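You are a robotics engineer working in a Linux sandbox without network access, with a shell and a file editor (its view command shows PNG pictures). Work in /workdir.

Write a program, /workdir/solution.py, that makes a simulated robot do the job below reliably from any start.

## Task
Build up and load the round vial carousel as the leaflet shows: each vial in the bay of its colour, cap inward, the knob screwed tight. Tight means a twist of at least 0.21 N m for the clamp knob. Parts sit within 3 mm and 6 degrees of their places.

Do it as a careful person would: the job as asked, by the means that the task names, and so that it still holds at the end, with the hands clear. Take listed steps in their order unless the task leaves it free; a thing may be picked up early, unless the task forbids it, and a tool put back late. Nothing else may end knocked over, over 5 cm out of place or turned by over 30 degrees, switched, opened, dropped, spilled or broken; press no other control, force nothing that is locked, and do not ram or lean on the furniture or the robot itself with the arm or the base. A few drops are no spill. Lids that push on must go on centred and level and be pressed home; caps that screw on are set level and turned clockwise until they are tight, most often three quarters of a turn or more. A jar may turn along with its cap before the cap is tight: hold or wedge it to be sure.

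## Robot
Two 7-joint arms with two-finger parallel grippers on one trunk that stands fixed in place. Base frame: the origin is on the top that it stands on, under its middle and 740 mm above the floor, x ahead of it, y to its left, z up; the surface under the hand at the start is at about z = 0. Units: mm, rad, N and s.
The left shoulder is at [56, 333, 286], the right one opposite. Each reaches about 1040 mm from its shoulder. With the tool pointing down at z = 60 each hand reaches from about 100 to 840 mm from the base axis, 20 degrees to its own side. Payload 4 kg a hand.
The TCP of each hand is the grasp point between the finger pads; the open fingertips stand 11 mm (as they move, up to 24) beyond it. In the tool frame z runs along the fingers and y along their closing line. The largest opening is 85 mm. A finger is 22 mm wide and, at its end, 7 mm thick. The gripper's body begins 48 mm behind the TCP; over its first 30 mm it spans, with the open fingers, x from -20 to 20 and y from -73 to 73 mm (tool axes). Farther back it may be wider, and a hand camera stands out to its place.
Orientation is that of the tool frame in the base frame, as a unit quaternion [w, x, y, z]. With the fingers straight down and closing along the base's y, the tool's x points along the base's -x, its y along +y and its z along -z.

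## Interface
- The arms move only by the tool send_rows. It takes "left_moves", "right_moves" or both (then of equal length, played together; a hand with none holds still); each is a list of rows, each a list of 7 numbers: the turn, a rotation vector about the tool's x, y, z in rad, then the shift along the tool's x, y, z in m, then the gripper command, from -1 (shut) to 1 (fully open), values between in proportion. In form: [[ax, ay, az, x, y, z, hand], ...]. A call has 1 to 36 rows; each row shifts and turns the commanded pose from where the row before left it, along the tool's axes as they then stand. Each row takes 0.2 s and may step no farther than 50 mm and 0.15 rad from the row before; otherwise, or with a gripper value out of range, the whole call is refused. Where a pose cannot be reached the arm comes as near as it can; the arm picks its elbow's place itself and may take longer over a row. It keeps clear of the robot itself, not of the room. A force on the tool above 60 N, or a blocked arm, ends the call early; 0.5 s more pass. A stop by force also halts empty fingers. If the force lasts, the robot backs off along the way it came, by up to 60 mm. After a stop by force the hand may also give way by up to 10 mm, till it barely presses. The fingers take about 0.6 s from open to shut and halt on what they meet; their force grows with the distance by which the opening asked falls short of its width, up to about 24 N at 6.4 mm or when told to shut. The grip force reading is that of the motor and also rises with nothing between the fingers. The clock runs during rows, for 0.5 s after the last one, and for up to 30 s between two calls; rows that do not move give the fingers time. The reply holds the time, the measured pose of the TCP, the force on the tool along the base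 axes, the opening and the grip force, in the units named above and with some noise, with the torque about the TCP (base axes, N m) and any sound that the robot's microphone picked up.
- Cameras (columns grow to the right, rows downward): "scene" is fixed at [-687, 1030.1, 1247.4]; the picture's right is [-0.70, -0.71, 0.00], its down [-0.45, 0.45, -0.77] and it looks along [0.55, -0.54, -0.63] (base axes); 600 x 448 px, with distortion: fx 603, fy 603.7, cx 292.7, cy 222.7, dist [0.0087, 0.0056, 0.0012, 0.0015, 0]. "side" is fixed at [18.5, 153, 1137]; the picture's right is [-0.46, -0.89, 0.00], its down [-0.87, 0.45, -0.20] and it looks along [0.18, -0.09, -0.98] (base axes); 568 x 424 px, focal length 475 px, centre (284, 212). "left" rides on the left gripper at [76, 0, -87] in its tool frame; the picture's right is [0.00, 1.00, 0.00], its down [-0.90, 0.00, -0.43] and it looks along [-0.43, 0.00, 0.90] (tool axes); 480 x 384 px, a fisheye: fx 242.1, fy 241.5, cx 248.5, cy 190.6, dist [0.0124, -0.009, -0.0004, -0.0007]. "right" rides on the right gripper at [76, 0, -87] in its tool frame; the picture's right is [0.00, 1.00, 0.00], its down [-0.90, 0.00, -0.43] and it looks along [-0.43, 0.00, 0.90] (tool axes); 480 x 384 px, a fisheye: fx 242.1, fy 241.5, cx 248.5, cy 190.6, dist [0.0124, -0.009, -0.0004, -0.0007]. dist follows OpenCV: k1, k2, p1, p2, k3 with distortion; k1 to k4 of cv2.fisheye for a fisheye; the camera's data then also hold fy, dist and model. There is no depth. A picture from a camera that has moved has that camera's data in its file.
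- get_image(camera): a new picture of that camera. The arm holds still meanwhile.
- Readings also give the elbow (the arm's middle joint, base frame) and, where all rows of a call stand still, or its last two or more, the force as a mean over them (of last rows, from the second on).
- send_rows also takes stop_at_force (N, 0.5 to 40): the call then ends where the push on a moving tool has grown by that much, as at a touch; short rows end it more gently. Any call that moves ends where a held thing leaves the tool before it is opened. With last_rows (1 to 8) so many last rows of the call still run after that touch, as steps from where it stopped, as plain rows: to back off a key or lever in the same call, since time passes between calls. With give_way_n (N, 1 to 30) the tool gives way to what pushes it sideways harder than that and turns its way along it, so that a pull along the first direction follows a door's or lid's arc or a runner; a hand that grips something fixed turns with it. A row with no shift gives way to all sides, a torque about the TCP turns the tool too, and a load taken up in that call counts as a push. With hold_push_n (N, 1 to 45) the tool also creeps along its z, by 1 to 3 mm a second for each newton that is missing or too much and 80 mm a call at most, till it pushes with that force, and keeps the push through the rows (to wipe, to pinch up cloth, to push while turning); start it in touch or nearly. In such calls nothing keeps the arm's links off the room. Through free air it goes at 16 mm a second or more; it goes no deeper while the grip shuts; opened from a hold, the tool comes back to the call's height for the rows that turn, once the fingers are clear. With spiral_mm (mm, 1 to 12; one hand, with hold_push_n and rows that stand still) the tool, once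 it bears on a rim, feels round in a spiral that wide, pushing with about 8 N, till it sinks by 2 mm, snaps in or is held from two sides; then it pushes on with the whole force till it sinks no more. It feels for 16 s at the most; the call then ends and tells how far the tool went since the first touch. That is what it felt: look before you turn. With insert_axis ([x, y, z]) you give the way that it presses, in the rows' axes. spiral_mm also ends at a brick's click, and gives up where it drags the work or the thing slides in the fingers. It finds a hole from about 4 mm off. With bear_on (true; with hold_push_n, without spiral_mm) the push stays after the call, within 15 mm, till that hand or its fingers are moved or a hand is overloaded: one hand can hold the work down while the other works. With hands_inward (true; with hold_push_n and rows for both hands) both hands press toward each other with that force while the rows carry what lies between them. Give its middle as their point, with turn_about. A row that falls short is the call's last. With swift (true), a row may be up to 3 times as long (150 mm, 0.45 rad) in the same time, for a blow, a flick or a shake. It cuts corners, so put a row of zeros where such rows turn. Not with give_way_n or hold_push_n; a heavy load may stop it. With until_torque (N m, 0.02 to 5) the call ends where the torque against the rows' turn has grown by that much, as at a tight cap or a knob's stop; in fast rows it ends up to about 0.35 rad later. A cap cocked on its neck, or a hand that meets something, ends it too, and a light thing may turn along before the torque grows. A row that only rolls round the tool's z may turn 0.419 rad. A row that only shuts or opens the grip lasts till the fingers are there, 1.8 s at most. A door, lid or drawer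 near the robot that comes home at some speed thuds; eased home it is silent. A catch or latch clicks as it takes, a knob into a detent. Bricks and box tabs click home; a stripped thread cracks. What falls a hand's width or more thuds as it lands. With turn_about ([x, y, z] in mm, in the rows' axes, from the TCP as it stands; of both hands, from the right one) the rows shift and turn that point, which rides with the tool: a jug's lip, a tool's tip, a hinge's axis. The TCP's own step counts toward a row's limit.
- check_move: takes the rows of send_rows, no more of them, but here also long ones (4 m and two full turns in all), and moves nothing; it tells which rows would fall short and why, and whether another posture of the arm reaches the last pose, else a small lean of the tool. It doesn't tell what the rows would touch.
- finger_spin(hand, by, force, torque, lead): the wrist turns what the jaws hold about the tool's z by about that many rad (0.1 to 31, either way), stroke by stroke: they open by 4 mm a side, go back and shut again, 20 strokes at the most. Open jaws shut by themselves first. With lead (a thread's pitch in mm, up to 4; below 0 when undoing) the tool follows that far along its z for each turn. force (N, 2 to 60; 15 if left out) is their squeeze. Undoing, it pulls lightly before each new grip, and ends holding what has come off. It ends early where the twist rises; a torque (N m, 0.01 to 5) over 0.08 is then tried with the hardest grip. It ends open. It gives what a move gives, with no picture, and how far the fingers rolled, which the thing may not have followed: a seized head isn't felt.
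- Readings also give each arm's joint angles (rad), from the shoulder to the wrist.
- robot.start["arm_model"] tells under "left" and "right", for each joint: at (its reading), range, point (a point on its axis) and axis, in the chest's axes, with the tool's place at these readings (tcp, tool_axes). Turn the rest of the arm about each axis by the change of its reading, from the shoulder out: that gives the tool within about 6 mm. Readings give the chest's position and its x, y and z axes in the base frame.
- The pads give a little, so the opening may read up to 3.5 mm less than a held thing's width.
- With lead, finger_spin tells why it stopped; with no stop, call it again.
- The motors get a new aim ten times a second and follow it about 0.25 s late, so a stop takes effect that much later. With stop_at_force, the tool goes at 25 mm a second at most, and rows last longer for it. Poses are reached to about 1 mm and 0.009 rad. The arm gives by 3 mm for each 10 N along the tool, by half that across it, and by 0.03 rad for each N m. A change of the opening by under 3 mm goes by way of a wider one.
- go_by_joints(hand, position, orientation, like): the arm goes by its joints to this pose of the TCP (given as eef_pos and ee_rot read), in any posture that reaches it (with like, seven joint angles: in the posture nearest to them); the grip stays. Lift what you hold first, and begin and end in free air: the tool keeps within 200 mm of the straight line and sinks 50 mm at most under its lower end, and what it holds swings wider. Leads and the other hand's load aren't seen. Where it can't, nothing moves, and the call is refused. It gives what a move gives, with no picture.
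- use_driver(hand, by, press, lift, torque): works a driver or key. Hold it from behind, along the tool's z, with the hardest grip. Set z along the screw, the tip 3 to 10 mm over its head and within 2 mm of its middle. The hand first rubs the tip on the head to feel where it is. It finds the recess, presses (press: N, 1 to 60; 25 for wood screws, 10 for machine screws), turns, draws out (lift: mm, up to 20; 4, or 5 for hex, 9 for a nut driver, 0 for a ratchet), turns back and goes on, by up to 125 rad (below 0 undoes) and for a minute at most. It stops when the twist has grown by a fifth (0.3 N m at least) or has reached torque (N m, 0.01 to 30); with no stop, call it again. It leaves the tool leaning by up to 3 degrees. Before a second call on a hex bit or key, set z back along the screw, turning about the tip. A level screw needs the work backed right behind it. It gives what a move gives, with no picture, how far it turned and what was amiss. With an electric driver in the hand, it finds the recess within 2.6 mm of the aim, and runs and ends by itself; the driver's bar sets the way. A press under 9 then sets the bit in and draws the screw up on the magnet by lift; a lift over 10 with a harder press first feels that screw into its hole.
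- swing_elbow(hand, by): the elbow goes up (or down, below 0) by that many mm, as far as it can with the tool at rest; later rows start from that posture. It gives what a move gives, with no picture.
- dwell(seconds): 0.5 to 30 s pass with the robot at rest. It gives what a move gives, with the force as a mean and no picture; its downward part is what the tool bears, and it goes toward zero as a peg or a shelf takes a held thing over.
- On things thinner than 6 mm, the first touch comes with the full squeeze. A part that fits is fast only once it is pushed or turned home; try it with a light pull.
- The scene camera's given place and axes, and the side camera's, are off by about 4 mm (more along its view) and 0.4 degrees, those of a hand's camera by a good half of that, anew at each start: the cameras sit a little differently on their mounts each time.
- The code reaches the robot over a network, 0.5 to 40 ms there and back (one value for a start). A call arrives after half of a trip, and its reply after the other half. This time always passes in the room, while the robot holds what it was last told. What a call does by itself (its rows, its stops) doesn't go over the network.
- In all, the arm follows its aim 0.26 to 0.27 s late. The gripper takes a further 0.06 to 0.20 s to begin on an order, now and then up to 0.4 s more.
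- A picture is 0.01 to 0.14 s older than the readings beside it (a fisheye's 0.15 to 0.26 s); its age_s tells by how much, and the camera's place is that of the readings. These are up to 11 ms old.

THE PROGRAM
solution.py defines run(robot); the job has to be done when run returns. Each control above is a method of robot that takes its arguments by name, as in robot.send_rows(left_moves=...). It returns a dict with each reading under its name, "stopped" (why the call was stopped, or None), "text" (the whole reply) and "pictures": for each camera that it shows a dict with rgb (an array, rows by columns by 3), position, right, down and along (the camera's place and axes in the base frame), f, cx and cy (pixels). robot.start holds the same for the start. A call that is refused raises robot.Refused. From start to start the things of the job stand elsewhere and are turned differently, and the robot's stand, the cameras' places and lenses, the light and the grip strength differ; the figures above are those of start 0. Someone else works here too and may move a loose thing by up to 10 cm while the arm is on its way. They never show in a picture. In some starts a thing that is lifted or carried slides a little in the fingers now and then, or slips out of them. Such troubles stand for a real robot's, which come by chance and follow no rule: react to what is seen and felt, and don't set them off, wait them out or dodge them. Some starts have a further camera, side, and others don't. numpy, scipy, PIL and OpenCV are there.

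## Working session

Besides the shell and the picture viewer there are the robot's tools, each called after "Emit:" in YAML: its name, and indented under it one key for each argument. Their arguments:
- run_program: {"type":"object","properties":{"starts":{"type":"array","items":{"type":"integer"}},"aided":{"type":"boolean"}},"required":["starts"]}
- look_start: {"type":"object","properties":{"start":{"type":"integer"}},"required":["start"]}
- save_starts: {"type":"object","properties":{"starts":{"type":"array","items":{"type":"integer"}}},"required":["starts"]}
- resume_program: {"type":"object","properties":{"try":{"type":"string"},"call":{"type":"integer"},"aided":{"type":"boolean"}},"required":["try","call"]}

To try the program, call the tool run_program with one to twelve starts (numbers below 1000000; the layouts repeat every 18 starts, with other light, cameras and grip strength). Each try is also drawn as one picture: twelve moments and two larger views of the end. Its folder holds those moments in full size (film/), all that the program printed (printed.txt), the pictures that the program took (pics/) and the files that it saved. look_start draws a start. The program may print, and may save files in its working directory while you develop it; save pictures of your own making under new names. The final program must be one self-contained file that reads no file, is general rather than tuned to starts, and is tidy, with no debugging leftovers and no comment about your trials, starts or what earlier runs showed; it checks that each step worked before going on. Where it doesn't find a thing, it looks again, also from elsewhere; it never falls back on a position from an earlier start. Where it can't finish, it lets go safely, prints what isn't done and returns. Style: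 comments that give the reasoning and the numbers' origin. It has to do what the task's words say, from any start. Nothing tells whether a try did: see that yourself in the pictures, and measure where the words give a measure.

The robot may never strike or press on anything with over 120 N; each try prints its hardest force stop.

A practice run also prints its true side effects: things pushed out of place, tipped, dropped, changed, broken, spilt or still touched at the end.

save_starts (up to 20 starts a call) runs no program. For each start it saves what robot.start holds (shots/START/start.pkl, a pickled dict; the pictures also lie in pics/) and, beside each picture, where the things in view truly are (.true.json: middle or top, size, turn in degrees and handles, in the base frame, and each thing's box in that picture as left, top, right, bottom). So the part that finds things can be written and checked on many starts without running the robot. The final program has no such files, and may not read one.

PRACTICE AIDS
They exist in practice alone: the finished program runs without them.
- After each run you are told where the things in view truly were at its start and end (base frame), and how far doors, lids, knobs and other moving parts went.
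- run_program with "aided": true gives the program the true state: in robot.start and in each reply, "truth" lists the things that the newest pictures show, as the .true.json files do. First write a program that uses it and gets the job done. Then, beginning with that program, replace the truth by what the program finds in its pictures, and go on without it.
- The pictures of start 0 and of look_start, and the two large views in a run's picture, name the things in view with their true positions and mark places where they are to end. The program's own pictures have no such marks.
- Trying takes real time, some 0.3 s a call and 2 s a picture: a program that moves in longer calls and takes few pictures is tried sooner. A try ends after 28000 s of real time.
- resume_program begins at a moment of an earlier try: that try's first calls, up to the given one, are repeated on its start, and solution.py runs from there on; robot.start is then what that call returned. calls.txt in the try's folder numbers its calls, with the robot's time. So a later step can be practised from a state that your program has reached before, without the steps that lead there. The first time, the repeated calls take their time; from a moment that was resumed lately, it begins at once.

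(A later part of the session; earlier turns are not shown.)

```bash
cd /workdir; cat prog/e_*.py prog/f_table.py
```

```text
# ---------------------------------------------------------------------------------------------
# Moving an arm
# ---------------------------------------------------------------------------------------------

class Arm:
    """One arm. `readings` is shared by both arms and always holds the newest reply."""

    def __init__(self, robot, side, readings):
        self.robot, self.side, self.readings = robot, side, readings
        self.aim = self.tool       # the commanded pose, which the rows count from
        self.opening = 85.0        # the commanded opening
        self.mount = np.eye(4)     # how the camera truly sits, from where it is said to sit
        self.table = np.zeros(3)   # the table's shade in its pictures
        self.load = None           # the part in the fingers
        self.grip = None           # how they hold it
        self.held = np.eye(4)      # its pose in the tool frame

    def reading(self, name):
        return self.readings[f"{self.side}_{name}"]

    @property
    def tool(self):
        w, x, y, z = self.reading("ee_rot")
        pose = shift(*self.reading("eef_pos"))
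        pose[:3, :3] = Rotation.from_quat([x, y, z, w]).as_matrix()
        return pose

    @property
    def joints(self):
        return np.array(self.reading("joint angles"), float)

    @property
    def width(self):
        return float(np.clip(self.reading("width"), 0, 85))

    @property
    def holding(self):
        """The pads give, so the opening reads up to 3.5 mm under the part's width."""
        return max(self.grip.width - 4, 0.8) < self.width < self.grip.width + 2.5

    def call(self, name, **arguments):
        try:
            reply = getattr(self.robot, name)(**arguments)
        except self.robot.Refused as refusal:
            raise Trouble(f"{name} was refused: {refusal}") from refusal
        self.readings.update(reply)
        if self.load and self.holding:
            self.load.pose = self.tool @ self.held
        return reply

    def rows_to(self, start, goal, pace, angle=0.12):
        """Rows along the straight line, each of at most `pace` mm and `angle` rad."""
        change = untwist(inverse(start) @ goal)
        count = max(1, math.ceil(length(change[:3]) / pace), math.ceil(length(change[3:]) / angle))
        roll = Rotation.from_rotvec(-change[3:] / count)
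        step, rows = change[:3] / count / 1000, []
        for _ in range(count):
            rows.append([*(change[3:] / count).tolist(), *step.tolist(), self.opening / 42.5 - 1])
            step = roll.apply(step)
        return rows

    def still(self, count):
        return [[0.0] * 6 + [self.opening / 42.5 - 1] for _ in range(count)]

    def send(self, rows, **options):
        """Play rows, 36 to a call. Gives why they were stopped, or None."""
        for first in range(0, len(rows), 36):
            moves = {f"{self.side}_moves": rows[first:first + 36]}
            stopped = self.call("send_rows", **moves, **options)["stopped"]
            if stopped:
                self.aim = self.tool
                return stopped
        return None

    def slide(self, *goals, pace=25.0, **options):
        """Move in straight lines through the goals. Gives why it was stopped, or None."""
        rows = []
        for goal in goals:
            rows += self.rows_to(self.aim, goal, pace)
            self.aim = goal
        return self.send(rows, **options)

    def press(self, force, goal=None, **options):
        """Push straight down with a force, and meanwhile creep to a goal, whatever its height.
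        The push needs two rows to build up, and the force is averaged over the last three."""
        goal = self.aim if goal is None else shift(z=self.aim[2, 3] - goal[2, 3]) @ goal
        rows = self.still(2) + self.rows_to(self.aim, goal, 0.4, 0.02) + self.still(3)
        self.aim = goal
        self.send(rows, hold_push_n=force, insert_axis=(-self.tool[2, :3]).tolist(), **options)
        self.aim = self.tool if options else shift(z=self.tool[2, 3] - self.aim[2, 3]) @ self.aim

    def set_opening(self, opening):
        """The second row lets the fingers arrive even when the gripper is slow to begin."""
        self.opening = float(np.clip(opening, 0, 85))
        self.send(self.still(3))

    def reaches(self, *goals):
        """Whether the robot, which also keeps clear of itself, can slide through the goals."""
        rows = [row for a, b in zip((self.aim, *goals), goals) for row in self.rows_to(a, b, 30)]
        return "fall short" not in self.call("check_move", **{f"{self.side}_moves": rows})["text"]

    def look(self):
        """A picture from the hand. It is up to 0.26 s old, and a move's last 2 mm take about as
        long as the rest that ends it, so the arm rests some more."""
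        self.call("dwell", seconds=0.6)
        picture = self.call("get_image", camera=self.side)["pictures"][self.side]
        return View(picture, self.mount, self.table, moved(self.tool, hand_solids(self.width)))

    @property
    def parked(self):
        """Drawn in and turned 60 degrees outwards, the arm leaves the table to the other."""
        return drawn_in(self.side, MIRROR[self.side] * PI / 3, self.joints[6])

    @property
    def is_parked(self):
        return length(self.tool[:3, 3] - forward(self.side, self.parked)[2][:3, 3]) < 15

    def solids(self, joints):
        """This arm in a posture, with what it holds, as an obstacle for the other one."""
        balls, tool = hand_balls(self.width), forward(self.side, joints)[2]
        places = np.r_[carry(tool, balls[:, :3]), arm_balls(self.side, joints)]
        radii = np.r_[balls[:, 3] + 3, np.full(len(places) - len(balls), ARM_RADIUS)]
        load = moved(tool @ self.held, self.load.kind.solids) if self.load else []
        return column_of(self.side) + load + [ball(*both) for both in zip(places, radii)]

    def clearance(self, postures, solids, width, extra=np.zeros((0, 4)), spare=0.0):
        """The least distance from the solids in each posture. `extra` are more balls in the tool
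        frame, and `spare` is added to the size of the fingers and of those."""
        postures = np.atleast_2d(postures)
        balls = np.r_[hand_balls(width), extra]
        radii = balls[:, 3] + np.where(balls[:, 3] < 10, spare, spare / 3)
        places = carry(forward(self.side, postures)[2], balls[:, :3])
        hand = distance_to(solids + column_of(self.side), places) - radii
        links = distance_to(solids, arm_balls(self.side, postures)) - ARM_RADIUS
        return np.minimum(hand.min(-1), links.min(-1))

    def route(self, goal, solids):
        """Postures that lead clear of the solids to the goal posture; none if it is shut off.

        The arm goes straight in its joints' space. If that is blocked it takes the shortest way
        over a few stops: higher up at either end, or with the arm drawn in.
        """
        start = self.joints
        extra = np.zeros((0, 4))
        if self.load:
            outline = carry(self.held, self.load.kind.edges[::7, :3])
            extra = np.c_[outline, np.ones(len(outline))]

        def room(postures):
            return self.clearance(postures, solids, self.width, extra, spare=15.0)

        # The arm may start or end nearer to something than the spare; it then gets no nearer.
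        least = min(0.0, room(np.array([start, goal])).min() - 2.0)

        def free(a, b):
            return room(np.linspace(a, b, 2 + int(np.abs(b - a).max() / 0.05))).min() >= least

        if free(start, goal):
            return [goal]
        stops = [start, goal]
        for joints in (start, goal):
            _, wrist, tool = forward(self.side, joints)
            out = wrist - shoulder_of(self.side)
            stops += [posture(self.side, shift(z=rise) @ tool) for rise in (60, 130)]
            stops += [drawn_in(self.side, math.atan2(out[1], out[0]), joints[6], bend) for bend in (1.7, 2.2)]
        stops = [joints for joints in stops if joints is not None]
        costs = np.full((len(stops), len(stops)), np.inf)
        for i, j in combinations(range(len(stops)), 2):
            if free(stops[i], stops[j]):
                costs[i, j] = costs[j, i] = 0.3 + length(stops[i] - stops[j])
        return [stops[k] for k in cheapest_way(costs)]

    def swing(self, goal):
        """Go straight in the joints' space. The robot keeps to a corridor round the tool's straight
        line, so a wide swing is made in halves, each of which it takes as planned. So is one that
        it refuses; a short one that it refuses is made by rows."""
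        tools = forward(self.side, np.linspace(self.joints, goal, 9))[2]
        path, halfway = tools[:, :3, 3], (self.joints + goal) / 2
        x, y, z, w = Rotation.from_matrix(tools[-1, :3, :3]).as_quat().tolist()
        reply = None
        if (length(path - np.linspace(path[0], path[-1], 9)).max() < 120
                and path[:, 2].min() > min(path[0, 2], path[-1, 2]) - 30):
            with attempt():
                reply = self.call("go_by_joints", hand=self.side, position=path[-1].tolist(),
                                  orientation=[w, x, y, z], like=goal.tolist())
                self.aim = tools[-1]
        if not reply and np.abs(goal - halfway).max() > 0.25:
            self.swing(halfway)
            self.swing(goal)
            return
        stopped = reply["stopped"] if reply else self.slide(*tools[2::2], pace=15)
        if stopped or length(self.tool[:3, 3] - path[-1]) > 10:
            self.aim = self.tool
            raise Trouble(f"the {self.side} arm did not arrive: {stopped}")


# ---------------------------------------------------------------------------------------------
# What stands on the table
# ---------------------------------------------------------------------------------------------

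class Plan:
    """A level grid over part of the table, for looking at pictures from straight above."""

    def __init__(self, x, y, step):
        self.corner, self.step = np.array([x[0], y[0]], float), step
        self.xy = np.stack(np.meshgrid(np.arange(*x, step), np.arange(*y, step), indexing="ij"), -1)

    def at(self, z):
        return np.dstack([self.xy, np.full(self.xy.shape[:2], z)])

    def place(self, index):
        return self.corner + self.step * np.array(np.unravel_index(index, self.xy.shape[:2]))


def guess_disc(views):
    """The disc's rough pose from its four patches of colour, or None.

    Each bay is 60 mm square, 91 mm from the middle and about 80 % colour. The vials and the
    leaflet's drawings have the same colours but are much smaller.
    """
    plan = Plan((0, 750), (-700, 900), 3.0)
    top, patches = plan.at(DISC_TOP), []
    tints = np.array([view.shade(top)[..., :2] * view.sees(top)[..., None] for view in views])
    for tint in COLOURS.values():  # the nearest two colours are 0.42 apart
        match = np.clip((0.32 - length(tints - tint).min(0)) / 0.12, 0, 1)
        patches.append(cv2.blur(match.astype(np.float32), (19, 19)))
    best, pose = 1.0, None  # more than one whole bay has to be seen
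    for yaw in np.arange(0, 2 * PI, PI / 45):
        offsets = [91 / plan.step * (turn("z", yaw) @ bay)[:2, 0] for bay in BAYS.values()]
        score = sum(cv2.warpAffine(patch, np.float32([[1, 0, -y], [0, 1, -x]]), patch.shape[::-1])
                    for patch, (x, y) in zip(patches, offsets))
        if score.max() > best:
            best, pose = score.max(), flat(*plan.place(score.argmax()), yaw)
    return pose


def calibrate(views, disc):
    """How a hand's camera truly sits, and where that arm then finds the disc.

    A wrong mount shifts the disc differently in each view as the hand turns, so views from
    several sides tell the two apart. The mount is known to about 2.5 mm and 0.005 rad.
    """
    found = []
    for view in views:
        pose, _ = search(DISC_EDGES, disc, [view], 14, 1.5, np.arange(-3, 4) * 0.012)
        pose, share, count = refine(DISC_STRIPS, pose, [view], slack=(3, 3, 3, 0, 0, 0.1))
        if share > 0.6 and count > 60:
            found.append((view, visible(DISC_STRIPS, pose, view), pose))
    if len(found) < 2:
        raise Trouble("the disc is in too few pictures")
    matches = [match(rows, pose, view, 1.25) for view, rows, pose in found]
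    scale = np.array([2.5, 2.5, 2.5, 0.005, 0.005, 0.005, 3.0, 3.0, 0.02])

    def unpack(change):
        values = change * scale
        return twist(values[:6]), shift(*values[6:8]) @ disc @ turn("z", values[8])

    def misfits(change):
        mount, pose = unpack(change)
        for view in views:
            view.pose = view.given @ mount
        return np.concatenate([misfit(m, pose, view) for m, (view, _, _) in zip(matches, found)]
                              + [0.8 * change[:6], 0.1 * change[6:]])

    change = least_squares(misfits, np.zeros(9), loss="soft_l1", f_scale=0.3).x
    misfits(change)
    matches = [match(rows, unpack(change)[1], view, 1.25) for view, rows, _ in found]
    change = least_squares(misfits, change, loss="cauchy", f_scale=0.4).x
    misfits(change)
    return unpack(change)


def table_shade(views, disc):
    """The bare table's shade in one camera's pictures, taken round the disc."""
    ring = carry(disc, np.array([(*p, 0) for r in (165, 190, 230) for p in circle(r, 90)]))
    solids = moved(disc, [DISC_SOLID])
    shades = np.vstack([sample(v.shades, v.project(ring))[v.sees(ring, solids)] for v in views])
    blue = shades[length(shades[:, :2] - TABLE_BLUE) < 0.09]
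    return np.median(blue, 0) if len(blue) else np.r_[TABLE_BLUE, 4.9]


def bare(views, places):
    """At which places some view shows the table itself, be it in shadow."""
    found = np.zeros(places.shape[:-1], bool)
    for view in views:
        shade = view.shade(places)
        found |= view.sees(places) & (length(shade[..., :2]) < 0.05) & (np.abs(shade[..., 2] + 0.15) < 0.55)
    return found


def propose(kind, views, plan, count, solids):
    """The most likely poses, outside the solids, of a thing that stands as it is laid out.

    All views are laid over the plan at the height of its top face. Edges that truly lie at that
    height fall on the same place from every view, and all others smear. The face's outline and
    its shade are then tried at every place and turn.
    """
    level = kind.patch[0][2]
    top = plan.at(kind.base + level)
    layers, total = 0.0, 0.003  # this much worth is a view from about 700 mm
    for view in views:
        seen = cv2.erode(view.sees(top[::4, ::4], margin=3).astype(np.float32), None)
        worth = (view.worth(top) * cv2.resize(seen, top.shape[1::-1]))[..., None]
        edges = edge_field(sample(view.image, view.project(top)), 0.6)[..., :2]
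        layers, total = layers + worth * np.dstack([edges, view.shade(top)]), total + worth
    layers = layers / total
    layers = np.dstack([layers[..., :2], kind.likeness(layers[..., 2:])]).astype(np.float32)

    outline = kind.edges[(np.abs(kind.edges[:, 2] - level) < 2.5) & (np.abs(kind.edges[:, 5]) < 0.6)]
    reach = length(outline[:, :2]).max()
    half, sector = int(reach / plan.step) + 2, 2 * PI / kind.ways
    yaws = np.linspace(0, sector, math.ceil(sector * reach / 1.5 / plan.step), endpoint=False)
    best, best_yaw = np.zeros(top.shape[:2], np.float32), np.zeros(top.shape[:2])
    for yaw in yaws:
        rows, patch = placed(turn("z", yaw), outline), carry(turn("z", yaw), np.array(kind.patch, float))
        angle = 2 * np.arctan2(rows[:, 4], -rows[:, 3])
        terms = ((rows, np.cos(angle)), (rows, np.sin(angle)), (patch, 0.6))
        score = 0.0
        for k, (places, weights) in enumerate(terms):
            kernel = np.zeros((2 * half + 1, 2 * half + 1), np.float32)
            np.add.at(kernel, tuple(np.round(places[:, :2].T / plan.step).astype(int) + half), weights)
            score = score + cv2.filter2D(layers[..., k], -1, kernel / len(places), borderType=0)
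        best_yaw[score > best] = yaw
        best = np.maximum(best, score)
    poses = []
    while len(poses) < count and best.max() > 0.4:
        peak = best.argmax()
        pose = flat(*plan.place(peak), best_yaw.flat[peak], kind.base)
        best[length(plan.xy - plan.place(peak)) < 22] = 0
        if not solids or distance_to(solids, pose[:3, 3] + (0, 0, 5)) > 0:
            poses.append(pose)
    return poses


def locate(kind, pose, views, span, swing, solids=(), slack=ON_TABLE, axes=np.eye(4)):
    """Fit a thing that is within `span` mm and `swing` rad of the pose. Gives its pose, and a
    rating: about 0.6 for the thing itself, and under 0.35 for anything else."""
    upright = pose[2, 2] > 0.95
    marks = np.array(kind.patch, float) if upright else kind.core

    def worths():
        places = carry(pose, marks)
        return np.array([view.worth(places) * view.sees(places, solids) for view in views]) + 1e-9

    worth = worths().mean(1)
    views = [views[k] for k in np.argsort(-worth)[:4] if worth[k] > 0.02 * worth.max()]
    step = max(1.0, span / 8)
    steps = round(swing * length(kind.edges[:, :2]).max() / step / 1.5)
    yaws = np.linspace(-swing, swing, 2 * steps + 1) if steps else [0.0]
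    pose, strength = search(kind.edges, pose, views, span, step, yaws, solids, axes)
    pose, share, _ = refine(kind.edges, pose, views, solids, slack, axes)
    shades = [view.shade(carry(pose, marks)) for view in views]
    shade = np.average(shades, (0, 1), worths()[..., None] * np.ones(3))
    return pose, (strength + share) / 2 * kind.likeness(shade, upright)


SURE = 0.38  # the least rating that counts as found


def find(kind, views, plan, solids):
    """The poses of the things of a kind that stand as they are laid out, outside the solids."""
    fits = [locate(kind, pose @ turn("z", flip), views, 2 * plan.step + 2, 0.2 / plan.step, solids)
            for pose in propose(kind, views, plan, kind.count + 3, solids)
            for flip in ((0, PI) if kind.ways == 1 else (0,))]
    poses = []
    for pose, rating in sorted(fits, key=lambda fit: -fit[1]):
        if rating > SURE and all(apart(pose, other) > 15 for other in poses):
            poses.append(pose)
    return poses[:kind.count]


def furniture(views):
    """The table top and what stands round it, placed by the table's far and left edges: a wall
    runs along the far one, and lockers 330 mm deep stand 100 mm from the left one."""
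    plan = Plan((-100, 1100), (-700, 1200), 5.0)
    top = cv2.morphologyEx(bare(views, plan.at(0)).astype(np.uint8), cv2.MORPH_OPEN, np.ones((3, 3)))
    far = plan.xy[top.sum(1) > 15, 0, 0].max(initial=0)
    left = plan.xy[0, top.sum(0) > 15, 1].max(initial=0)
    every = (-3000, 3000)
    return (far, left), [box(every, every, (-100, 0)), box((far + 3, 3000), every, (0, 3000)),
                         box((far - 325, 3000), (left + 85, 3000), (0, 3000))]
```

```bash
cd /workdir; cat prog/f_xfallen.py prog/g_*.py
```

```text
# ---------------------------------------------------------------------------------------------
# Finding a part that has fallen and may lie any way
# ---------------------------------------------------------------------------------------------

LEVELS = np.arange(3.0, 100, 6.0)  # the heights at which edges are looked for
BINS = 12                          # the directions that are told apart
TUMBLED = (3.0, 3.0, 4.0, 0.15, 0.15, 0.1)  # how far such a part may be from where it is first guessed
FOUND = 0.5  # the least rating that counts as found


def freshness(view, known, solids):
    """A picture that is 1, except on the edges of what is known: an edge there tells nothing."""
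    mask, rows = np.ones(view.image.shape[:2], np.float32), visible(known, np.eye(4), view, solids)
    ends = view.project(rows[:, None, :3] + rows[:, None, 3:6] * [[-2.5], [2.5]])
    cv2.polylines(mask, np.round(ends).astype(np.int32), False, 0, 2)
    return mask


def evidence(kind, views, masks, plan, solids):
    """How well the views agree on a new edge, for each direction, level and every second place of
    the plan. One more entry after the directions tells how well they agree on the kind's shade."""
    directions = np.array(circle(1, BINS), np.float32).T
    volume = []
    for places in map(plan.at, LEVELS):
        layers, coarse = [], places[::2, ::2]
        for view, mask in zip(views, masks):
            pixels = view.project(places)
            edges = np.maximum(edge_field(sample(view.image, pixels), 0.6)[..., :2] @ directions, 0)
            edges = cv2.dilate(np.minimum(edges, 0.5 + 0.5 * sample(mask, pixels)[..., None]), None)[::2, ::2]
            layer = np.dstack([edges, kind.likeness(view.shade(coarse), upright=False)])
            layers.append(np.where(view.sees(coarse, margin=3)[..., None], layer, 0.3))
        doubters = np.sort(layers, 0)[:(len(views) + 1) // 2]
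        volume.append(doubters.mean(0) * (distance_to(solids, coarse) > -3)[..., None])
    return np.moveaxis(np.array(volume), -1, 0)


def attitudes(kind):
    """The ways a part can be tipped, about 15 degrees apart, less those that look the same."""
    for tilt in np.arange(7 if kind in (STOP, COLLAR, SPIDER) else 13) * PI / 12:
        if kind.axle:
            yield turn("y", tilt - PI / 2 * (kind.axle == "x"))
        else:
            count = max(1, 4 * round(6 * math.sin(tilt)) // kind.ways)
            yield from turn("y", tilt) @ turn("z", np.arange(count) * 2 * PI / kind.ways / count)


def propose_fallen(kind, volume, plan, count):
    """The poses that have the most evidence. The part's outline from above is laid over the
    volume at every place at once, by adding up shifted copies of the volume."""
    cell = np.array([LEVELS[1] - LEVELS[0], 2 * plan.step, 2 * plan.step])
    edges = placed(shift(*-kind.middle), np.unique(kind.edges, axis=0))
    reach = length(edges[:, :3]).max()
    pad = np.ceil(reach / cell).astype(int) + 1
    volume = np.pad(np.round(100 * volume).astype(np.int16), [(0, 0), *zip(pad, pad)])
    shape, strides = volume.shape[1:], np.array(volume.strides[1:]) // volume.itemsize
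    volume, first = volume.reshape(BINS + 1, -1), pad @ strides
    yaws = np.linspace(0, 2 * PI, math.ceil(PI * reach / plan.step / 1.5), endpoint=False)
    found = []
    for attitude in attitudes(kind):
        rows = placed(attitude, edges)
        start = first + max(0, int(-rows[:, 2].min() / cell[0] - 1)) * strides[0]  # not through the table
        rows = rows[facing(rows, np.array([0, 0, 400.0])) & (np.abs(rows[:, 5]) < 0.8)]
        extent = len(np.unique(np.round(rows[:, :2] / 6), axis=0))  # a long outline is rarely met by chance
        rows = rows[::len(rows) // 40 + 1]
        inside = carry(attitude, kind.core - kind.middle)[np.linspace(0, len(kind.core) - 1, 10).astype(int)]
        places = carry(turn("z", yaws), np.r_[rows[:, :3], inside])[..., [2, 0, 1]]
        offsets = np.round(places / cell).astype(int) @ strides + start
        bins = np.round((np.arctan2(rows[:, 4], -rows[:, 3]) - yaws[:, None]) / PI * BINS).astype(int) % BINS
        bins = np.c_[bins, np.full((len(yaws), len(inside)), BINS)]
        for yaw, *terms in zip(yaws, bins, offsets):
            score = np.zeros(volume.shape[1] - first - start, np.int16)
            for entry, offset in zip(*terms):
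                score += volume[entry, offset:offset + len(score)]
            z, x, y = (np.unravel_index(start + score.argmax(), shape) - pad) * cell + (LEVELS[0], *plan.corner)
            found.append(((score.max() / bins.shape[1] - 40) * math.sqrt(extent), (x, y, yaw, z), attitude))
    poses, outlines, marks = [], [], kind.edges[::len(kind.edges) // 12, :3]
    for _, place, attitude in sorted(found, key=lambda entry: -entry[0]):
        pose = flat(*place) @ attitude @ shift(*-kind.middle)
        outline = carry(pose @ kind.likes, marks)
        if all(length(outline - other).mean(-1).min() > 8 for other in outlines):
            poses.append(pose)
            outlines.append(outline[0])
        if len(poses) == count:
            break
    return poses


def rating_of(kind, pose, views, masks, solids):
    """The share of a part's outline that lies on new edges; less if it is short or the shade is wrong."""
    hits, count, core, likeness = 0.0, 8.0 * len(views), carry(pose, kind.core), [0.0]
    for view, mask in zip(views, masks):
        rows = placed(pose, visible(np.unique(kind.edges, axis=0), pose, view, solids))
        if len(rows):
            wanted, (pixels, _, found) = view.project(rows[:, :3]), view.edges(rows, 1.25)
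            fresh = 0.15 + 0.85 * sample(mask, wanted)
            hits, count = hits + fresh[found & (length(pixels - wanted) < 0.8)].sum(), count + fresh.sum()
        likeness += list(kind.likeness(view.shade(core), upright=False)[view.sees(core, solids)])
    return hits / count * min(1.0, 1.3 * np.mean(likeness))


def laid_flat(kind, pose, solids):
    """The pose with the nearest face level and resting on what is under it, if there is one nearby."""
    axis = pose[:3, np.abs(pose[2, :3]).argmax()]
    tip = np.cross(axis * np.sign(axis[2]), (0, 0, 1))
    tip *= math.asin(length(tip)) / (length(tip) + 1e-9)
    pose = about(carry(pose, kind.middle[None])[0], twist(np.r_[0, 0, 0, tip])) @ pose
    rises = np.arange(-6, 6, 0.1)
    free = distance_to(solids, carry(pose, kind.edges[:, :3]) + rises[:, None, None] * (0, 0, 1)).min(1) > -0.05
    return shift(z=rises[free.argmax()]) @ pose if free[-1] and not free[0] else None


def fit_fallen(kind, pose, views, masks, solids):
    """Fit a part in all six freedoms; gives its rating and its pose. Pictures tell a tilt only to
    about 5 degrees, so the part is taken to lie flat if that looks nearly as good."""
    for reach in (4.0, 2.0):  # twice, since the first fit may bring other edges into sight
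        pose = refine(np.unique(kind.edges, axis=0), pose, views, solids, TUMBLED, reach=reach)[0]
    fits = [(rating_of(kind, pose, views, masks, solids), pose)]
    pose = laid_flat(kind, pose, solids)
    if pose is not None:
        pose = refine(kind.edges, pose, views, solids)[0]
        fits.append((1.12 * rating_of(kind, pose, views, masks, solids), pose))
    return max(fits, key=lambda fit: fit[0])


def right_way_up(kind, pose):
    """Of the poses that look the same, the most upright. End stops and the collar have no top or bottom."""
    flips = about(kind.middle, turn("x", np.array([0, PI * (kind in (STOP, COLLAR))])))
    return max((pose @ flip @ like for flip in flips for like in kind.likes), key=lambda same: same[2, 2])


# ---------------------------------------------------------------------------------------------
# The two arms over the table: looking round and getting about
# ---------------------------------------------------------------------------------------------

# What each hand looks at first: (ahead of the disc, to the hand's own side of it), from how far,
# and which way the camera faces. The three views of the disc from three sides calibrate it.
SURVEY = [((0, 0), 240, 0), ((170, 200), 330, 0), ((60, 270), 330, PI / 2), ((0, 0), 240, PI / 2),
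          ((-200, 100), 330, PI), ((-200, 330), 330, PI), ((0, 0), 240, PI)]
ALL_ROUND = np.arange(12) * PI / 6


class Cell:
    """The robot and what it knows of the table."""

    def __init__(self, robot):
        readings = dict(robot.start)
        self.robot = robot
        self.arms = [Arm(robot, side, readings) for side in ("right", "left")]
        self.disc, self.corner = None, None
        self.steps = leaflet_steps()
        self.fixed, self.things, self.views = list(MAST), [], []

    def other(self, arm):
        return self.arms[1 - self.arms.index(arm)]

    def loose(self, kind):
        return [thing for thing in self.things if thing.kind is kind and not thing.seat]

    def open_seats(self, seats):
        return [seat for seat in seats if all(thing.seat is not seat for thing in self.things)]

    def missing(self):
        return [kind for kind in PARTS if sum(thing.kind is kind for thing in self.things) < kind.count]

    def solids(self, but=None):
        """Everything but the arms, what they hold, and one more thing."""
        absent = [but] + [arm.load for arm in self.arms]
        return (self.fixed + moved(self.disc, [DISC_SOLID, POST_SOLID])
                + [solid for thing in self.things if thing not in absent for solid in thing.solids()])

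    def set_disc(self, pose):
        self.disc = pose
        for thing in self.things:
            if thing.seat:
                thing.pose = pose @ thing.seat.pose

    def go(self, arm, joints, solids=()):
        other = self.other(arm)
        way = joints is not None and arm.route(joints, self.solids() + other.solids(other.joints) + list(solids))
        if not way:
            raise Trouble(f"the {arm.side} arm has no free way")
        for stop in way:
            arm.swing(stop)

    def park(self, arm):
        if not arm.is_parked:
            self.go(arm, arm.parked)

    def look_at(self, arm, point, distance, yaws, lean=0.0):
        """A view of a point from about straight above, or None if this arm can't get one."""
        other = self.other(arm)
        solids, postures = self.solids() + other.solids(other.parked), []
        for pitch, yaw in product((0, 0.3, -0.3, 0.6), yaws):
            hand = pointing(yaw, lean + pitch)
            eye = point - distance * hand[:3, :3] @ (-0.2, 0, 0.98)  # this keeps the fingers out of sight
            joints = posture(arm.side, shift(*eye) @ hand @ shift(*-CAMERA_AT))
            if (joints is not None and arm.clearance(joints, solids, arm.width)[0] > 20
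                    and not hidden(MAST + column_of(arm.side), point[None], eye, 10)[0]):
                postures.append((8 * abs(pitch) + length(joints - arm.joints), joints))
        for _, joints in sorted(postures, key=lambda choice: choice[0])[:3]:
            with attempt():
                self.park(other)
                self.go(arm, joints)
                return arm.look()
        return None

    def plan_round(self, middle, reach, step=2.0):
        """A plan of the table within reach of a point."""
        high = np.minimum(middle[:2] + reach, self.corner)
        return Plan((max(middle[0] - reach, 0), high[0]), (middle[1] - reach, high[1]), step)

    def orient(self):
        """Find the disc and the furniture before anything moves."""
        pictures = dict(self.robot.start["pictures"])
        for _ in range(3):
            views = [View(picture) for picture in pictures.values()]
            self.disc = guess_disc(views)
            if self.disc is not None:
                break
            pictures = {name: self.robot.get_image(camera=name)["pictures"][name] for name in pictures}
        else:
            raise Trouble("the disc is nowhere to be seen")
        for view in views:
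            view.table = table_shade([view], self.disc)
        self.corner, solids = furniture(views)
        self.fixed += solids

    def survey(self):
        """Look over the whole work place with both hands, and calibrate their cameras."""
        known = self.fixed
        # Until it has been seen, the table may be covered 85 mm high, with a leaflet all along its back.
        slope = shift(self.corner[0] - 230) @ turn("y", 0.6)
        self.fixed = known + [box((-3000, 3000), (-3000, 3000), (0, 85)),
                              box((0, 200), (-3000, 3000), (0, 325), frame=slope)]
        for arm in self.arms:
            side = MIRROR[arm.side]
            views = [self.look_at(arm, self.disc[:3, 3] + (x, side * y, 0), distance,
                                  side * yaw + np.array([0, -0.4, 0.4])) for (x, y), distance, yaw in SURVEY]
            views = [view for view in views if view]
            arm.mount, self.disc = calibrate(views, self.disc)
            arm.table = table_shade(views, self.disc)
            for view in views:
                view.table = arm.table
            self.views += views
        self.fixed = known

    def add(self, kind, views, plan):
        things = [Thing(kind, pose) for pose in find(kind, views, plan, self.solids())]
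        self.things += things
        return things

    def add_rack(self, views, plan):
        """The rack, and the fins that stand in its slots, each whichever way round it is."""
        for rack in self.add(RACK, views, plan):
            for slot in RACK_SLOTS:
                fits = [locate(FIN, rack.pose @ slot @ way, views, 3, 0, rack.solids()) for way in RACK.likes]
                pose, rating = max(fits, key=lambda fit: fit[1])
                if rating > SURE and FIN in self.missing():
                    self.things.append(Thing(FIN, pose))

    def take_stock(self):
        """Find everything in the survey's views, the large and the distinct things first."""
        coarse, fine = (self.plan_round(self.disc[:3, 3], 480, step) for step in (4.0, 2.0))
        if not self.add(LEAFLET, self.views, coarse):
            raise Trouble("the leaflet, which the arms have to keep clear of, was not found")
        self.add_rack(self.views, coarse)
        vials = [vial for kind in VIALS.values() for vial in self.add(kind, self.views, fine)]
        self.fixed += [solid for vial in vials for solid in moved(vial.pose, [CRADLE_SOLID])]
        for kind in (SPIDER, COLLAR, STOP, KNOB):
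            self.add(kind, self.views, fine)

    def views_of(self, point, distance=240):
        """Slanting views of a place from up to four sides, by whichever arm can get them."""
        views = []
        for arm in sorted(self.arms, key=lambda arm: length(shoulder_of(arm.side) - point) + 100 * arm.is_parked):
            for yaw in np.arange(4) * PI / 2:
                view = self.look_at(arm, point, distance, yaw + np.array([0, 0.4, -0.4]), lean=0.2)
                views += [view] if view else []
            if len(views) > 2:
                break
        return views

    def masks(self, views, but=None):
        """For each view, where it shows no edge of what is known."""
        known = [placed(self.disc, np.r_[DISC_EDGES, DISC_SLOTS])]
        known += [placed(thing.pose, rows) for thing in self.things if thing is not but
                  for rows in [thing.kind.edges] + [RACK_LINES] * (thing.kind is RACK)]
        return [freshness(view, np.vstack(known), self.solids(but)) for view in views]

    def spot(self, kind, views, place, likely):
        """The rating and the pose of the best match for a part near a place, however it lies.
        A part stands in a slot or a seat, or at a `likely` pose, far more often than by chance."""
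        plan, masks, solids = self.plan_round(place, 130, 1.5), self.masks(views), self.solids()
        likely = likely + [self.disc @ s.pose for step in self.steps for s in self.open_seats(step) if s.kind is kind]
        likely += [rack.pose @ slot @ way for rack in self.loose(RACK) for slot in RACK_SLOTS
                   for way in RACK.likes if kind is FIN]
        guesses = [(1.2, pose) for pose in likely if apart(pose, shift(*place)) < 160]
        guesses += [(1.0, pose) for pose in propose_fallen(kind, evidence(kind, views, masks, plan, solids), plan, 14)]
        best = (0.0, None)
        for weight, guess in guesses:
            rating, pose = fit_fallen(kind, guess, views, masks, solids)
            middle = Thing(kind, pose).middle
            if weight * rating > best[0] and all(length(middle - t.middle) > 6 for t in self.things if t.kind is kind):
                best = (weight * rating, pose)
        return best

    def look_round(self, place, likely):
        """Look for the missing parts at one place, and a second time right at any that seems to be there."""
        views = self.views_of(place)
        if len(views) < 2:
            return
        if length(place - self.disc[:3, 3]) < 220:
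            self.see_disc(views)
        if FIN in self.missing() and not self.loose(RACK):
            self.add_rack(views, self.plan_round(place, 260, 4.0))
        for kind in self.missing():
            rating, pose = self.spot(kind, views, place, likely.get(kind, []))
            if rating > FOUND - 0.1:
                middle = Thing(kind, pose).middle
                close = self.views_of(middle, 200) or views
                rating, pose = self.spot(kind, close, middle, [pose])
            if rating > FOUND:
                self.add_fallen(Thing(kind, right_way_up(kind, pose), fallen=True))

    def add_fallen(self, part):
        """A part may also have fallen right into a seat of the step that is due."""
        self.things.append(part)
        for seat in next(filter(None, map(self.open_seats, self.steps)), []):
            if seat.kind is part.kind and part.sits_at(self.disc @ seat.pose):
                part.seat, part.fallen, part.pose = seat, False, self.disc @ seat.pose

    def look_again(self, places, likely=None):
        """Look for the missing parts, first at the given places and then all over the work place.
        `likely` gives, for a kind, the poses that its part may have."""
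        everywhere = [self.disc[:3, 3] + (x, y, 0) for x in (0, -190, 170) for y in (100, -100, 290, -290)]
        everywhere.sort(key=lambda place: length(place - places[0]) if places else 0)
        for place in places + everywhere:
            if self.missing():
                self.look_round(place * (1, 1, 0), likely or {})

    def see_disc(self, views, span=5.0):
        """The disc is loose, and any push may shift or turn it; so it is measured again and again."""
        solids = [solid for thing in self.things if thing.seat for solid in thing.solids()]
        solids += [solid for arm in self.arms if arm.load
                   for solid in moved(arm.tool @ arm.held, arm.load.kind.solids)]
        yaws = np.linspace(-span, span, 11) / 100
        pose, _ = search(DISC_EDGES, self.disc, views, span, span / 5, yaws, solids)
        # The arm's own height is off by up to 1 mm, which must not pass for a shift of the disc.
        pose, share, count = refine(DISC_EDGES, pose, views, solids, slack=(3, 3, 0.7, 0, 0, 0.1))
        if share > 0.5 and count > 40:
            self.set_disc(flat(*pose[:2, 3], yaw_of(pose)))
        return share > 0.5 and count > 40

    def find_disc(self):
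        views = self.views_of(self.disc[:3, 3], 330)
        guess = guess_disc(views) if views else None
        if guess is not None:
            self.disc = guess
        if guess is None or not (self.see_disc(views, 12.0) and self.see_disc(views)):
            raise Trouble("the disc was not found again")
```

```bash
cd /workdir; cat prog/h_*.py
```

```text
# ---------------------------------------------------------------------------------------------
# Choosing the arms and the grips
# ---------------------------------------------------------------------------------------------

HOVER = 70.0    # from this far back along its fingers, a hand has the part in the middle of its picture
CARRY = 66.0    # a carried part's foot passes 11 mm over the seated fins and end stops
RELEASE = 0.6   # of the gap: a vial is let go with the fingers 1.6 mm from the fins


@dataclass
class Leg:
    """One hand's turn with a part. It takes it where it lies, or else from the other hand, which
    holds it out at the pose `place`."""
    arm: Arm
    grip: Grip
    place: np.ndarray = None


@dataclass
class Move:
    """How one part gets to its seat. It ends turned by `like`, which leaves it looking the same."""
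    cost: float
    part: Thing
    seat: Seat
    legs: list
    like: np.ndarray


def lift_of(part):
    """How far a part is lifted before it is carried; one that lies on others has to clear those."""
    return max(CARRY - part.lowest, 35.0)


def room_between(grips):
    """For each pair of grips on one part, the distance between two open hands in them."""
    balls = np.array([hand_balls(grip.opening) for grip in grips])
    places = carry(np.array([grip.pose for grip in grips]), balls[..., :3])
    radii = balls[0, :, 3]
    return np.array([(cdist(places.reshape(-1, 3), one).reshape(len(grips), len(radii), -1)
                      - radii - radii[:, None]).min((1, 2)) for one in places])


class Planner:
    def __init__(self, cell):
        self.cell = cell
        self.spoilt = []  # the arms and their tools' poses in moves that went wrong

    def failed(self, move, pose):
        """Note a move that went wrong, whose part had lain at the pose."""
        first, last = move.legs[0], move.legs[-1]
        self.spoilt += [(first.arm, pose @ first.grip.pose),
                        (last.arm, self.cell.disc @ move.seat.pose @ inverse(move.like) @ last.grip.pose)]
        self.spoilt += [(leg.arm, leg.place @ leg.grip.pose) for leg in move.legs[1:]]

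    def failures(self, arm, tool):
        return sum(one is arm and length(untwist(inverse(tool) @ pose) * (1, 1, 1, 70, 70, 70)) < 10
                   for one, pose in self.spoilt)

    def efforts(self, part, pose, grips, lift, spread=1.0):
        """How awkward it is to hold the part at a pose, for each arm and grip; infinite where the
        arm can't, or would touch something on the way in or out. The fingers open by the share
        `spread` of their gap."""
        cell, table = self.cell, np.full((2, len(grips)), np.inf)
        beside = MAST + [s for thing in cell.things for s in thing.solids()
                         if not thing.seat and thing is not part and thing.kind is not RACK]
        for a, arm in enumerate(cell.arms):
            other = cell.other(arm).solids(cell.other(arm).parked)
            solids = cell.solids(part)
            for g, grip in enumerate(grips):
                tool, opening = pose @ grip.pose, grip.width + spread * grip.gap
                lean = math.acos(np.clip(-tool[2, 2], -1, 1))
                if lean > 1.0:
                    continue
                ends = [posture(arm.side, end) for end in (tool @ shift(z=-HOVER), tool, shift(z=lift) @ tool)]
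                if any(end is None for end in ends) or np.abs(np.diff(ends, axis=0)).max() > 0.7:
                    continue
                way = np.r_[np.linspace(ends[0], ends[1], 4), np.linspace(ends[1], ends[2], 3)[1:]]
                # The fingertips reach farther as they shut; their last millimetre is felt.
                if arm.clearance(ends[1], solids, grip.width)[0] < -1:
                    continue
                elbow_room = arm.clearance(way, other, opening).min() - 5
                if min(arm.clearance(way, solids, opening).min(), elbow_room) > 0.5:
                    room = min(arm.clearance(way, beside, opening).min(), elbow_room / 3)
                    limits = np.maximum(np.abs(ends) - JOINT_RANGE + 0.15, 0).max()
                    table[a, g] = grip.cost + lean + max(0, 15 - room) / 8 + 4 * limits + self.failures(arm, tool)
        return table

    def taking(self, part, grips):
        return self.efforts(part, part.pose, grips, lift_of(part))

    def putting(self, part, seat):
        grips = part.kind.plain_grips
        table = self.efforts(part, self.cell.disc @ seat.pose, grips, seat.above - seat.pose[2, 3], RELEASE)
        if part.kind is KNOB:
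            table[:, KNOB.ways:] = np.inf  # it is screwed on about the hand's own axis
        return table

    def direct(self, part, seat, taking, putting):
        """The easiest plain grip that serves at both ends. A part that looks the same from several
        sides may go into its seat any of these ways round."""
        grips = part.kind.plain_grips
        sides = len(grips) // len(PITCHES)
        same = np.kron(np.eye(len(PITCHES)), np.ones((sides, sides)) if part.kind.ways > 1 else np.eye(sides))
        total = taking[:, :, None] + putting[:, None, :] + np.where(same, 0, np.inf)
        for a, arm in enumerate(self.cell.arms):
            total[a] += 0.3 * arm.is_parked  # changing arms takes time
        a, taken, put = np.unravel_index(total.argmin(), total.shape)
        like = grips[taken].pose @ inverse(grips[put].pose)
        return Move(total.min(), part, seat, [Leg(self.cell.arms[a], grips[taken])], like)

    def meeting(self, part, giver, first, second):
        """A pose at which one arm can hold the part out and the other can take it, or None.
        Each hand comes from its own side, and both lean by as much."""
        taker, solids = self.cell.other(giver), self.cell.solids(part)
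        one, two = first.pose[:3, 2], second.pose[:3, 2]
        down = one + two + 0.01 * first.pose[:3, 0]  # hands that face each other get some direction too
        level = Rotation.align_vectors([(0, -MIRROR[giver.side], 0), (0, 0, -1)], [one - two, down / length(down)])[0]
        attitude = twist(np.r_[0, 0, 0, level.as_rotvec()]) @ shift(*-part.kind.middle)
        leans = (0, 0.5, -0.5) if length(down) > 0.5 else np.arange(6) * PI / 3
        choices = []
        for x, y, z, yaw, lean in product((300, 400), (0, 120, -120), (140, 200), (0, 0.5, -0.5), leans):
            place = flat(x, y, yaw, z) @ turn("y", lean) @ attitude
            ways = [[posture(arm.side, place @ grip.pose @ shift(z=-back)) for back in (0, HOVER)]
                    for arm, grip in ((giver, first), (taker, second))]
            if all(end is not None for way in ways for end in way) and np.abs(np.diff(ways, axis=1)).max() < 0.5:
                limits = min((JOINT_RANGE - np.abs(ways)).min(), 0.3)
                straight = max(0, 0.4 - np.abs(np.array(ways)[..., 5]).min())  # a straight wrist has to whirl
                choices.append((z / 100 + abs(y) / 400 + abs(yaw) / 2 - 4 * limits + 4 * straight
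                                + 3 * self.failures(taker, place @ second.pose), place, ways))
        for _, place, (giving, taking) in sorted(choices, key=lambda choice: choice[0]):
            if (giver.clearance(giving, solids, first.opening).min() > 20
                    and taker.clearance(taking, solids, second.opening).min() > 20
                    and taker.clearance(taking[1], giver.solids(giving[0]), second.opening)[0] > 12
                    and giver.clearance(giving[1], taker.solids(taking[0]), first.opening)[0] > 12):
                return place
        return None

    def relay(self, part, seat, putting):
        """A move on which the hands pass the part on till one has it in a grip that seats it, or
        None. It is the cheapest way through a net whose knots are an arm with a grip."""
        kind, arms = part.kind, self.cell.arms
        ends = [(like, g) for like in kind.likes for g in np.flatnonzero(np.isfinite(putting).any(0))]
        grips = [replace(kind.plain_grips[g], pose=like @ kind.plain_grips[g].pose) for like, g in ends]
        grips += kind.odd_grips
        taking = self.taking(part, grips)
        kept = [g for g, grip in enumerate(grips) if grip.cost <= 0.5 or np.isfinite(taking[:, g]).any()]
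        grips, count = [grips[g] for g in kept], len(kept)
        room = room_between(grips)
        passing = 2 + np.maximum(12 - room, 0) / 5 + [np.inf if grip.shallow else grip.cost for grip in grips]
        passing[room < 3] = np.inf
        net = np.full((2 + 2 * count, 2 + 2 * count), np.inf)
        net[0, 2:] = 0.1 + taking[:, kept].ravel()
        net[2:2 + count, 2 + count:] = net[2 + count:, 2:2 + count] = passing
        for a, (k, (_, g)) in product(range(2), enumerate(ends)):
            net[2 + a * count + k, 1] = 0.1 + putting[a, g]
        for _ in range(25):
            knots = cheapest_way(net)[:-1]
            if not knots:
                return None
            legs = [Leg(arms[(knot - 2) // count], grips[(knot - 2) % count]) for knot in knots]
            for k in range(1, len(legs)):
                legs[k].place = self.meeting(part, legs[k - 1].arm, legs[k - 1].grip, legs[k].grip)
                if legs[k].place is None:
                    net[knots[k - 1], knots[k]] = np.inf
                    break
            else:
                return Move(0.0, part, seat, legs, ends[(knots[-1] - 2) % count][0])
        return None

    def next_move(self, seats, later):
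        """The next move towards one of the seats. The parts are shared out over these and the
        `later` seats of their kind, so that no awkward part is left with a seat it can't reach.
        A fallen part goes first, since it may lie in the way."""
        kind = min((seat.kind for seat in seats), key=lambda kind: not any(p.fallen for p in self.cell.loose(kind)))
        seats, parts = [s for s in seats if s.kind is kind], self.cell.loose(kind)
        if not parts:
            raise Trouble(f"no {kind.name} was found")
        every = seats + [seat for seat in later if seat.kind is kind]
        takings = [self.taking(part, kind.plain_grips) for part in parts]
        puttings = [self.putting(min(parts, key=lambda part: not part.fallen), seat) for seat in every]
        moves = [[self.direct(part, seat, taking, putting) for seat, putting in zip(every, puttings)]
                 for part, taking in zip(parts, takings)]
        costs = np.minimum([[move.cost for move in row] for row in moves], 50)
        shares = list(zip(*linear_sum_assignment(costs + 0.1 * costs ** 2)))
        pairs = sorted(product(range(len(parts)), range(len(seats))),
                       key=lambda pair: (not parts[pair[0]].fallen, pair not in shares, costs[pair]))
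        for i, j in pairs:
            move = moves[i][j] if costs[i, j] < 50 else self.relay(parts[i], seats[j], puttings[j])
            if move:
                return move
        raise Trouble(f"no grip was found for the {kind.name}")

    def free_spot(self, arm):
        """A pose on the bare table at which the arm can set its load down, on the face that looks
        away from the hand."""
        cell, part = self.cell, arm.load
        face = arm.held[:3, np.abs(arm.held[2, :3]).argmax()]
        pitch = -math.atan(face[0] / face[2])
        spots = cell.plan_round(cell.disc[:3, 3], 340, 25.0).at(0).reshape(-1, 3)
        reach = length(part.kind.edges[:, :2]).max() + 12
        free = bare(cell.views, spots[:, None] + [(*p, 0) for r in (reach / 3, reach) for p in circle(r, 12)])
        room = np.minimum(distance_to(cell.solids(), spots + (0, 0, reach + 40)), distance_to(
            [s for thing in cell.things if thing is not part for s in thing.solids()]
            + moved(cell.disc, [DISC_SOLID]), spots))
        spots, room = (values[free.mean(1) > 0.9] for values in (spots, np.minimum(room, reach + 30)))
        ease = np.abs(length(spots[:, :2] - shoulder_of(arm.side)[:2]) - 400)  # an arm is at ease 400 mm out
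        for k, yaw in product(np.argsort(ease - 10 * room)[:40], ALL_ROUND[::3]):
            pose = shift(*spots[k]) @ pointing(yaw, pitch) @ shift(*-carry(arm.held, part.kind.middle[None])[0]) @ arm.held
            pose = shift(z=-Thing(part.kind, pose).lowest) @ pose
            if room[k] > reach and self.efforts(part, pose, [arm.grip], CARRY)[cell.arms.index(arm), 0] < np.inf:
                return pose
        raise Trouble(f"there is no room to set the {part.kind.name} down")
```

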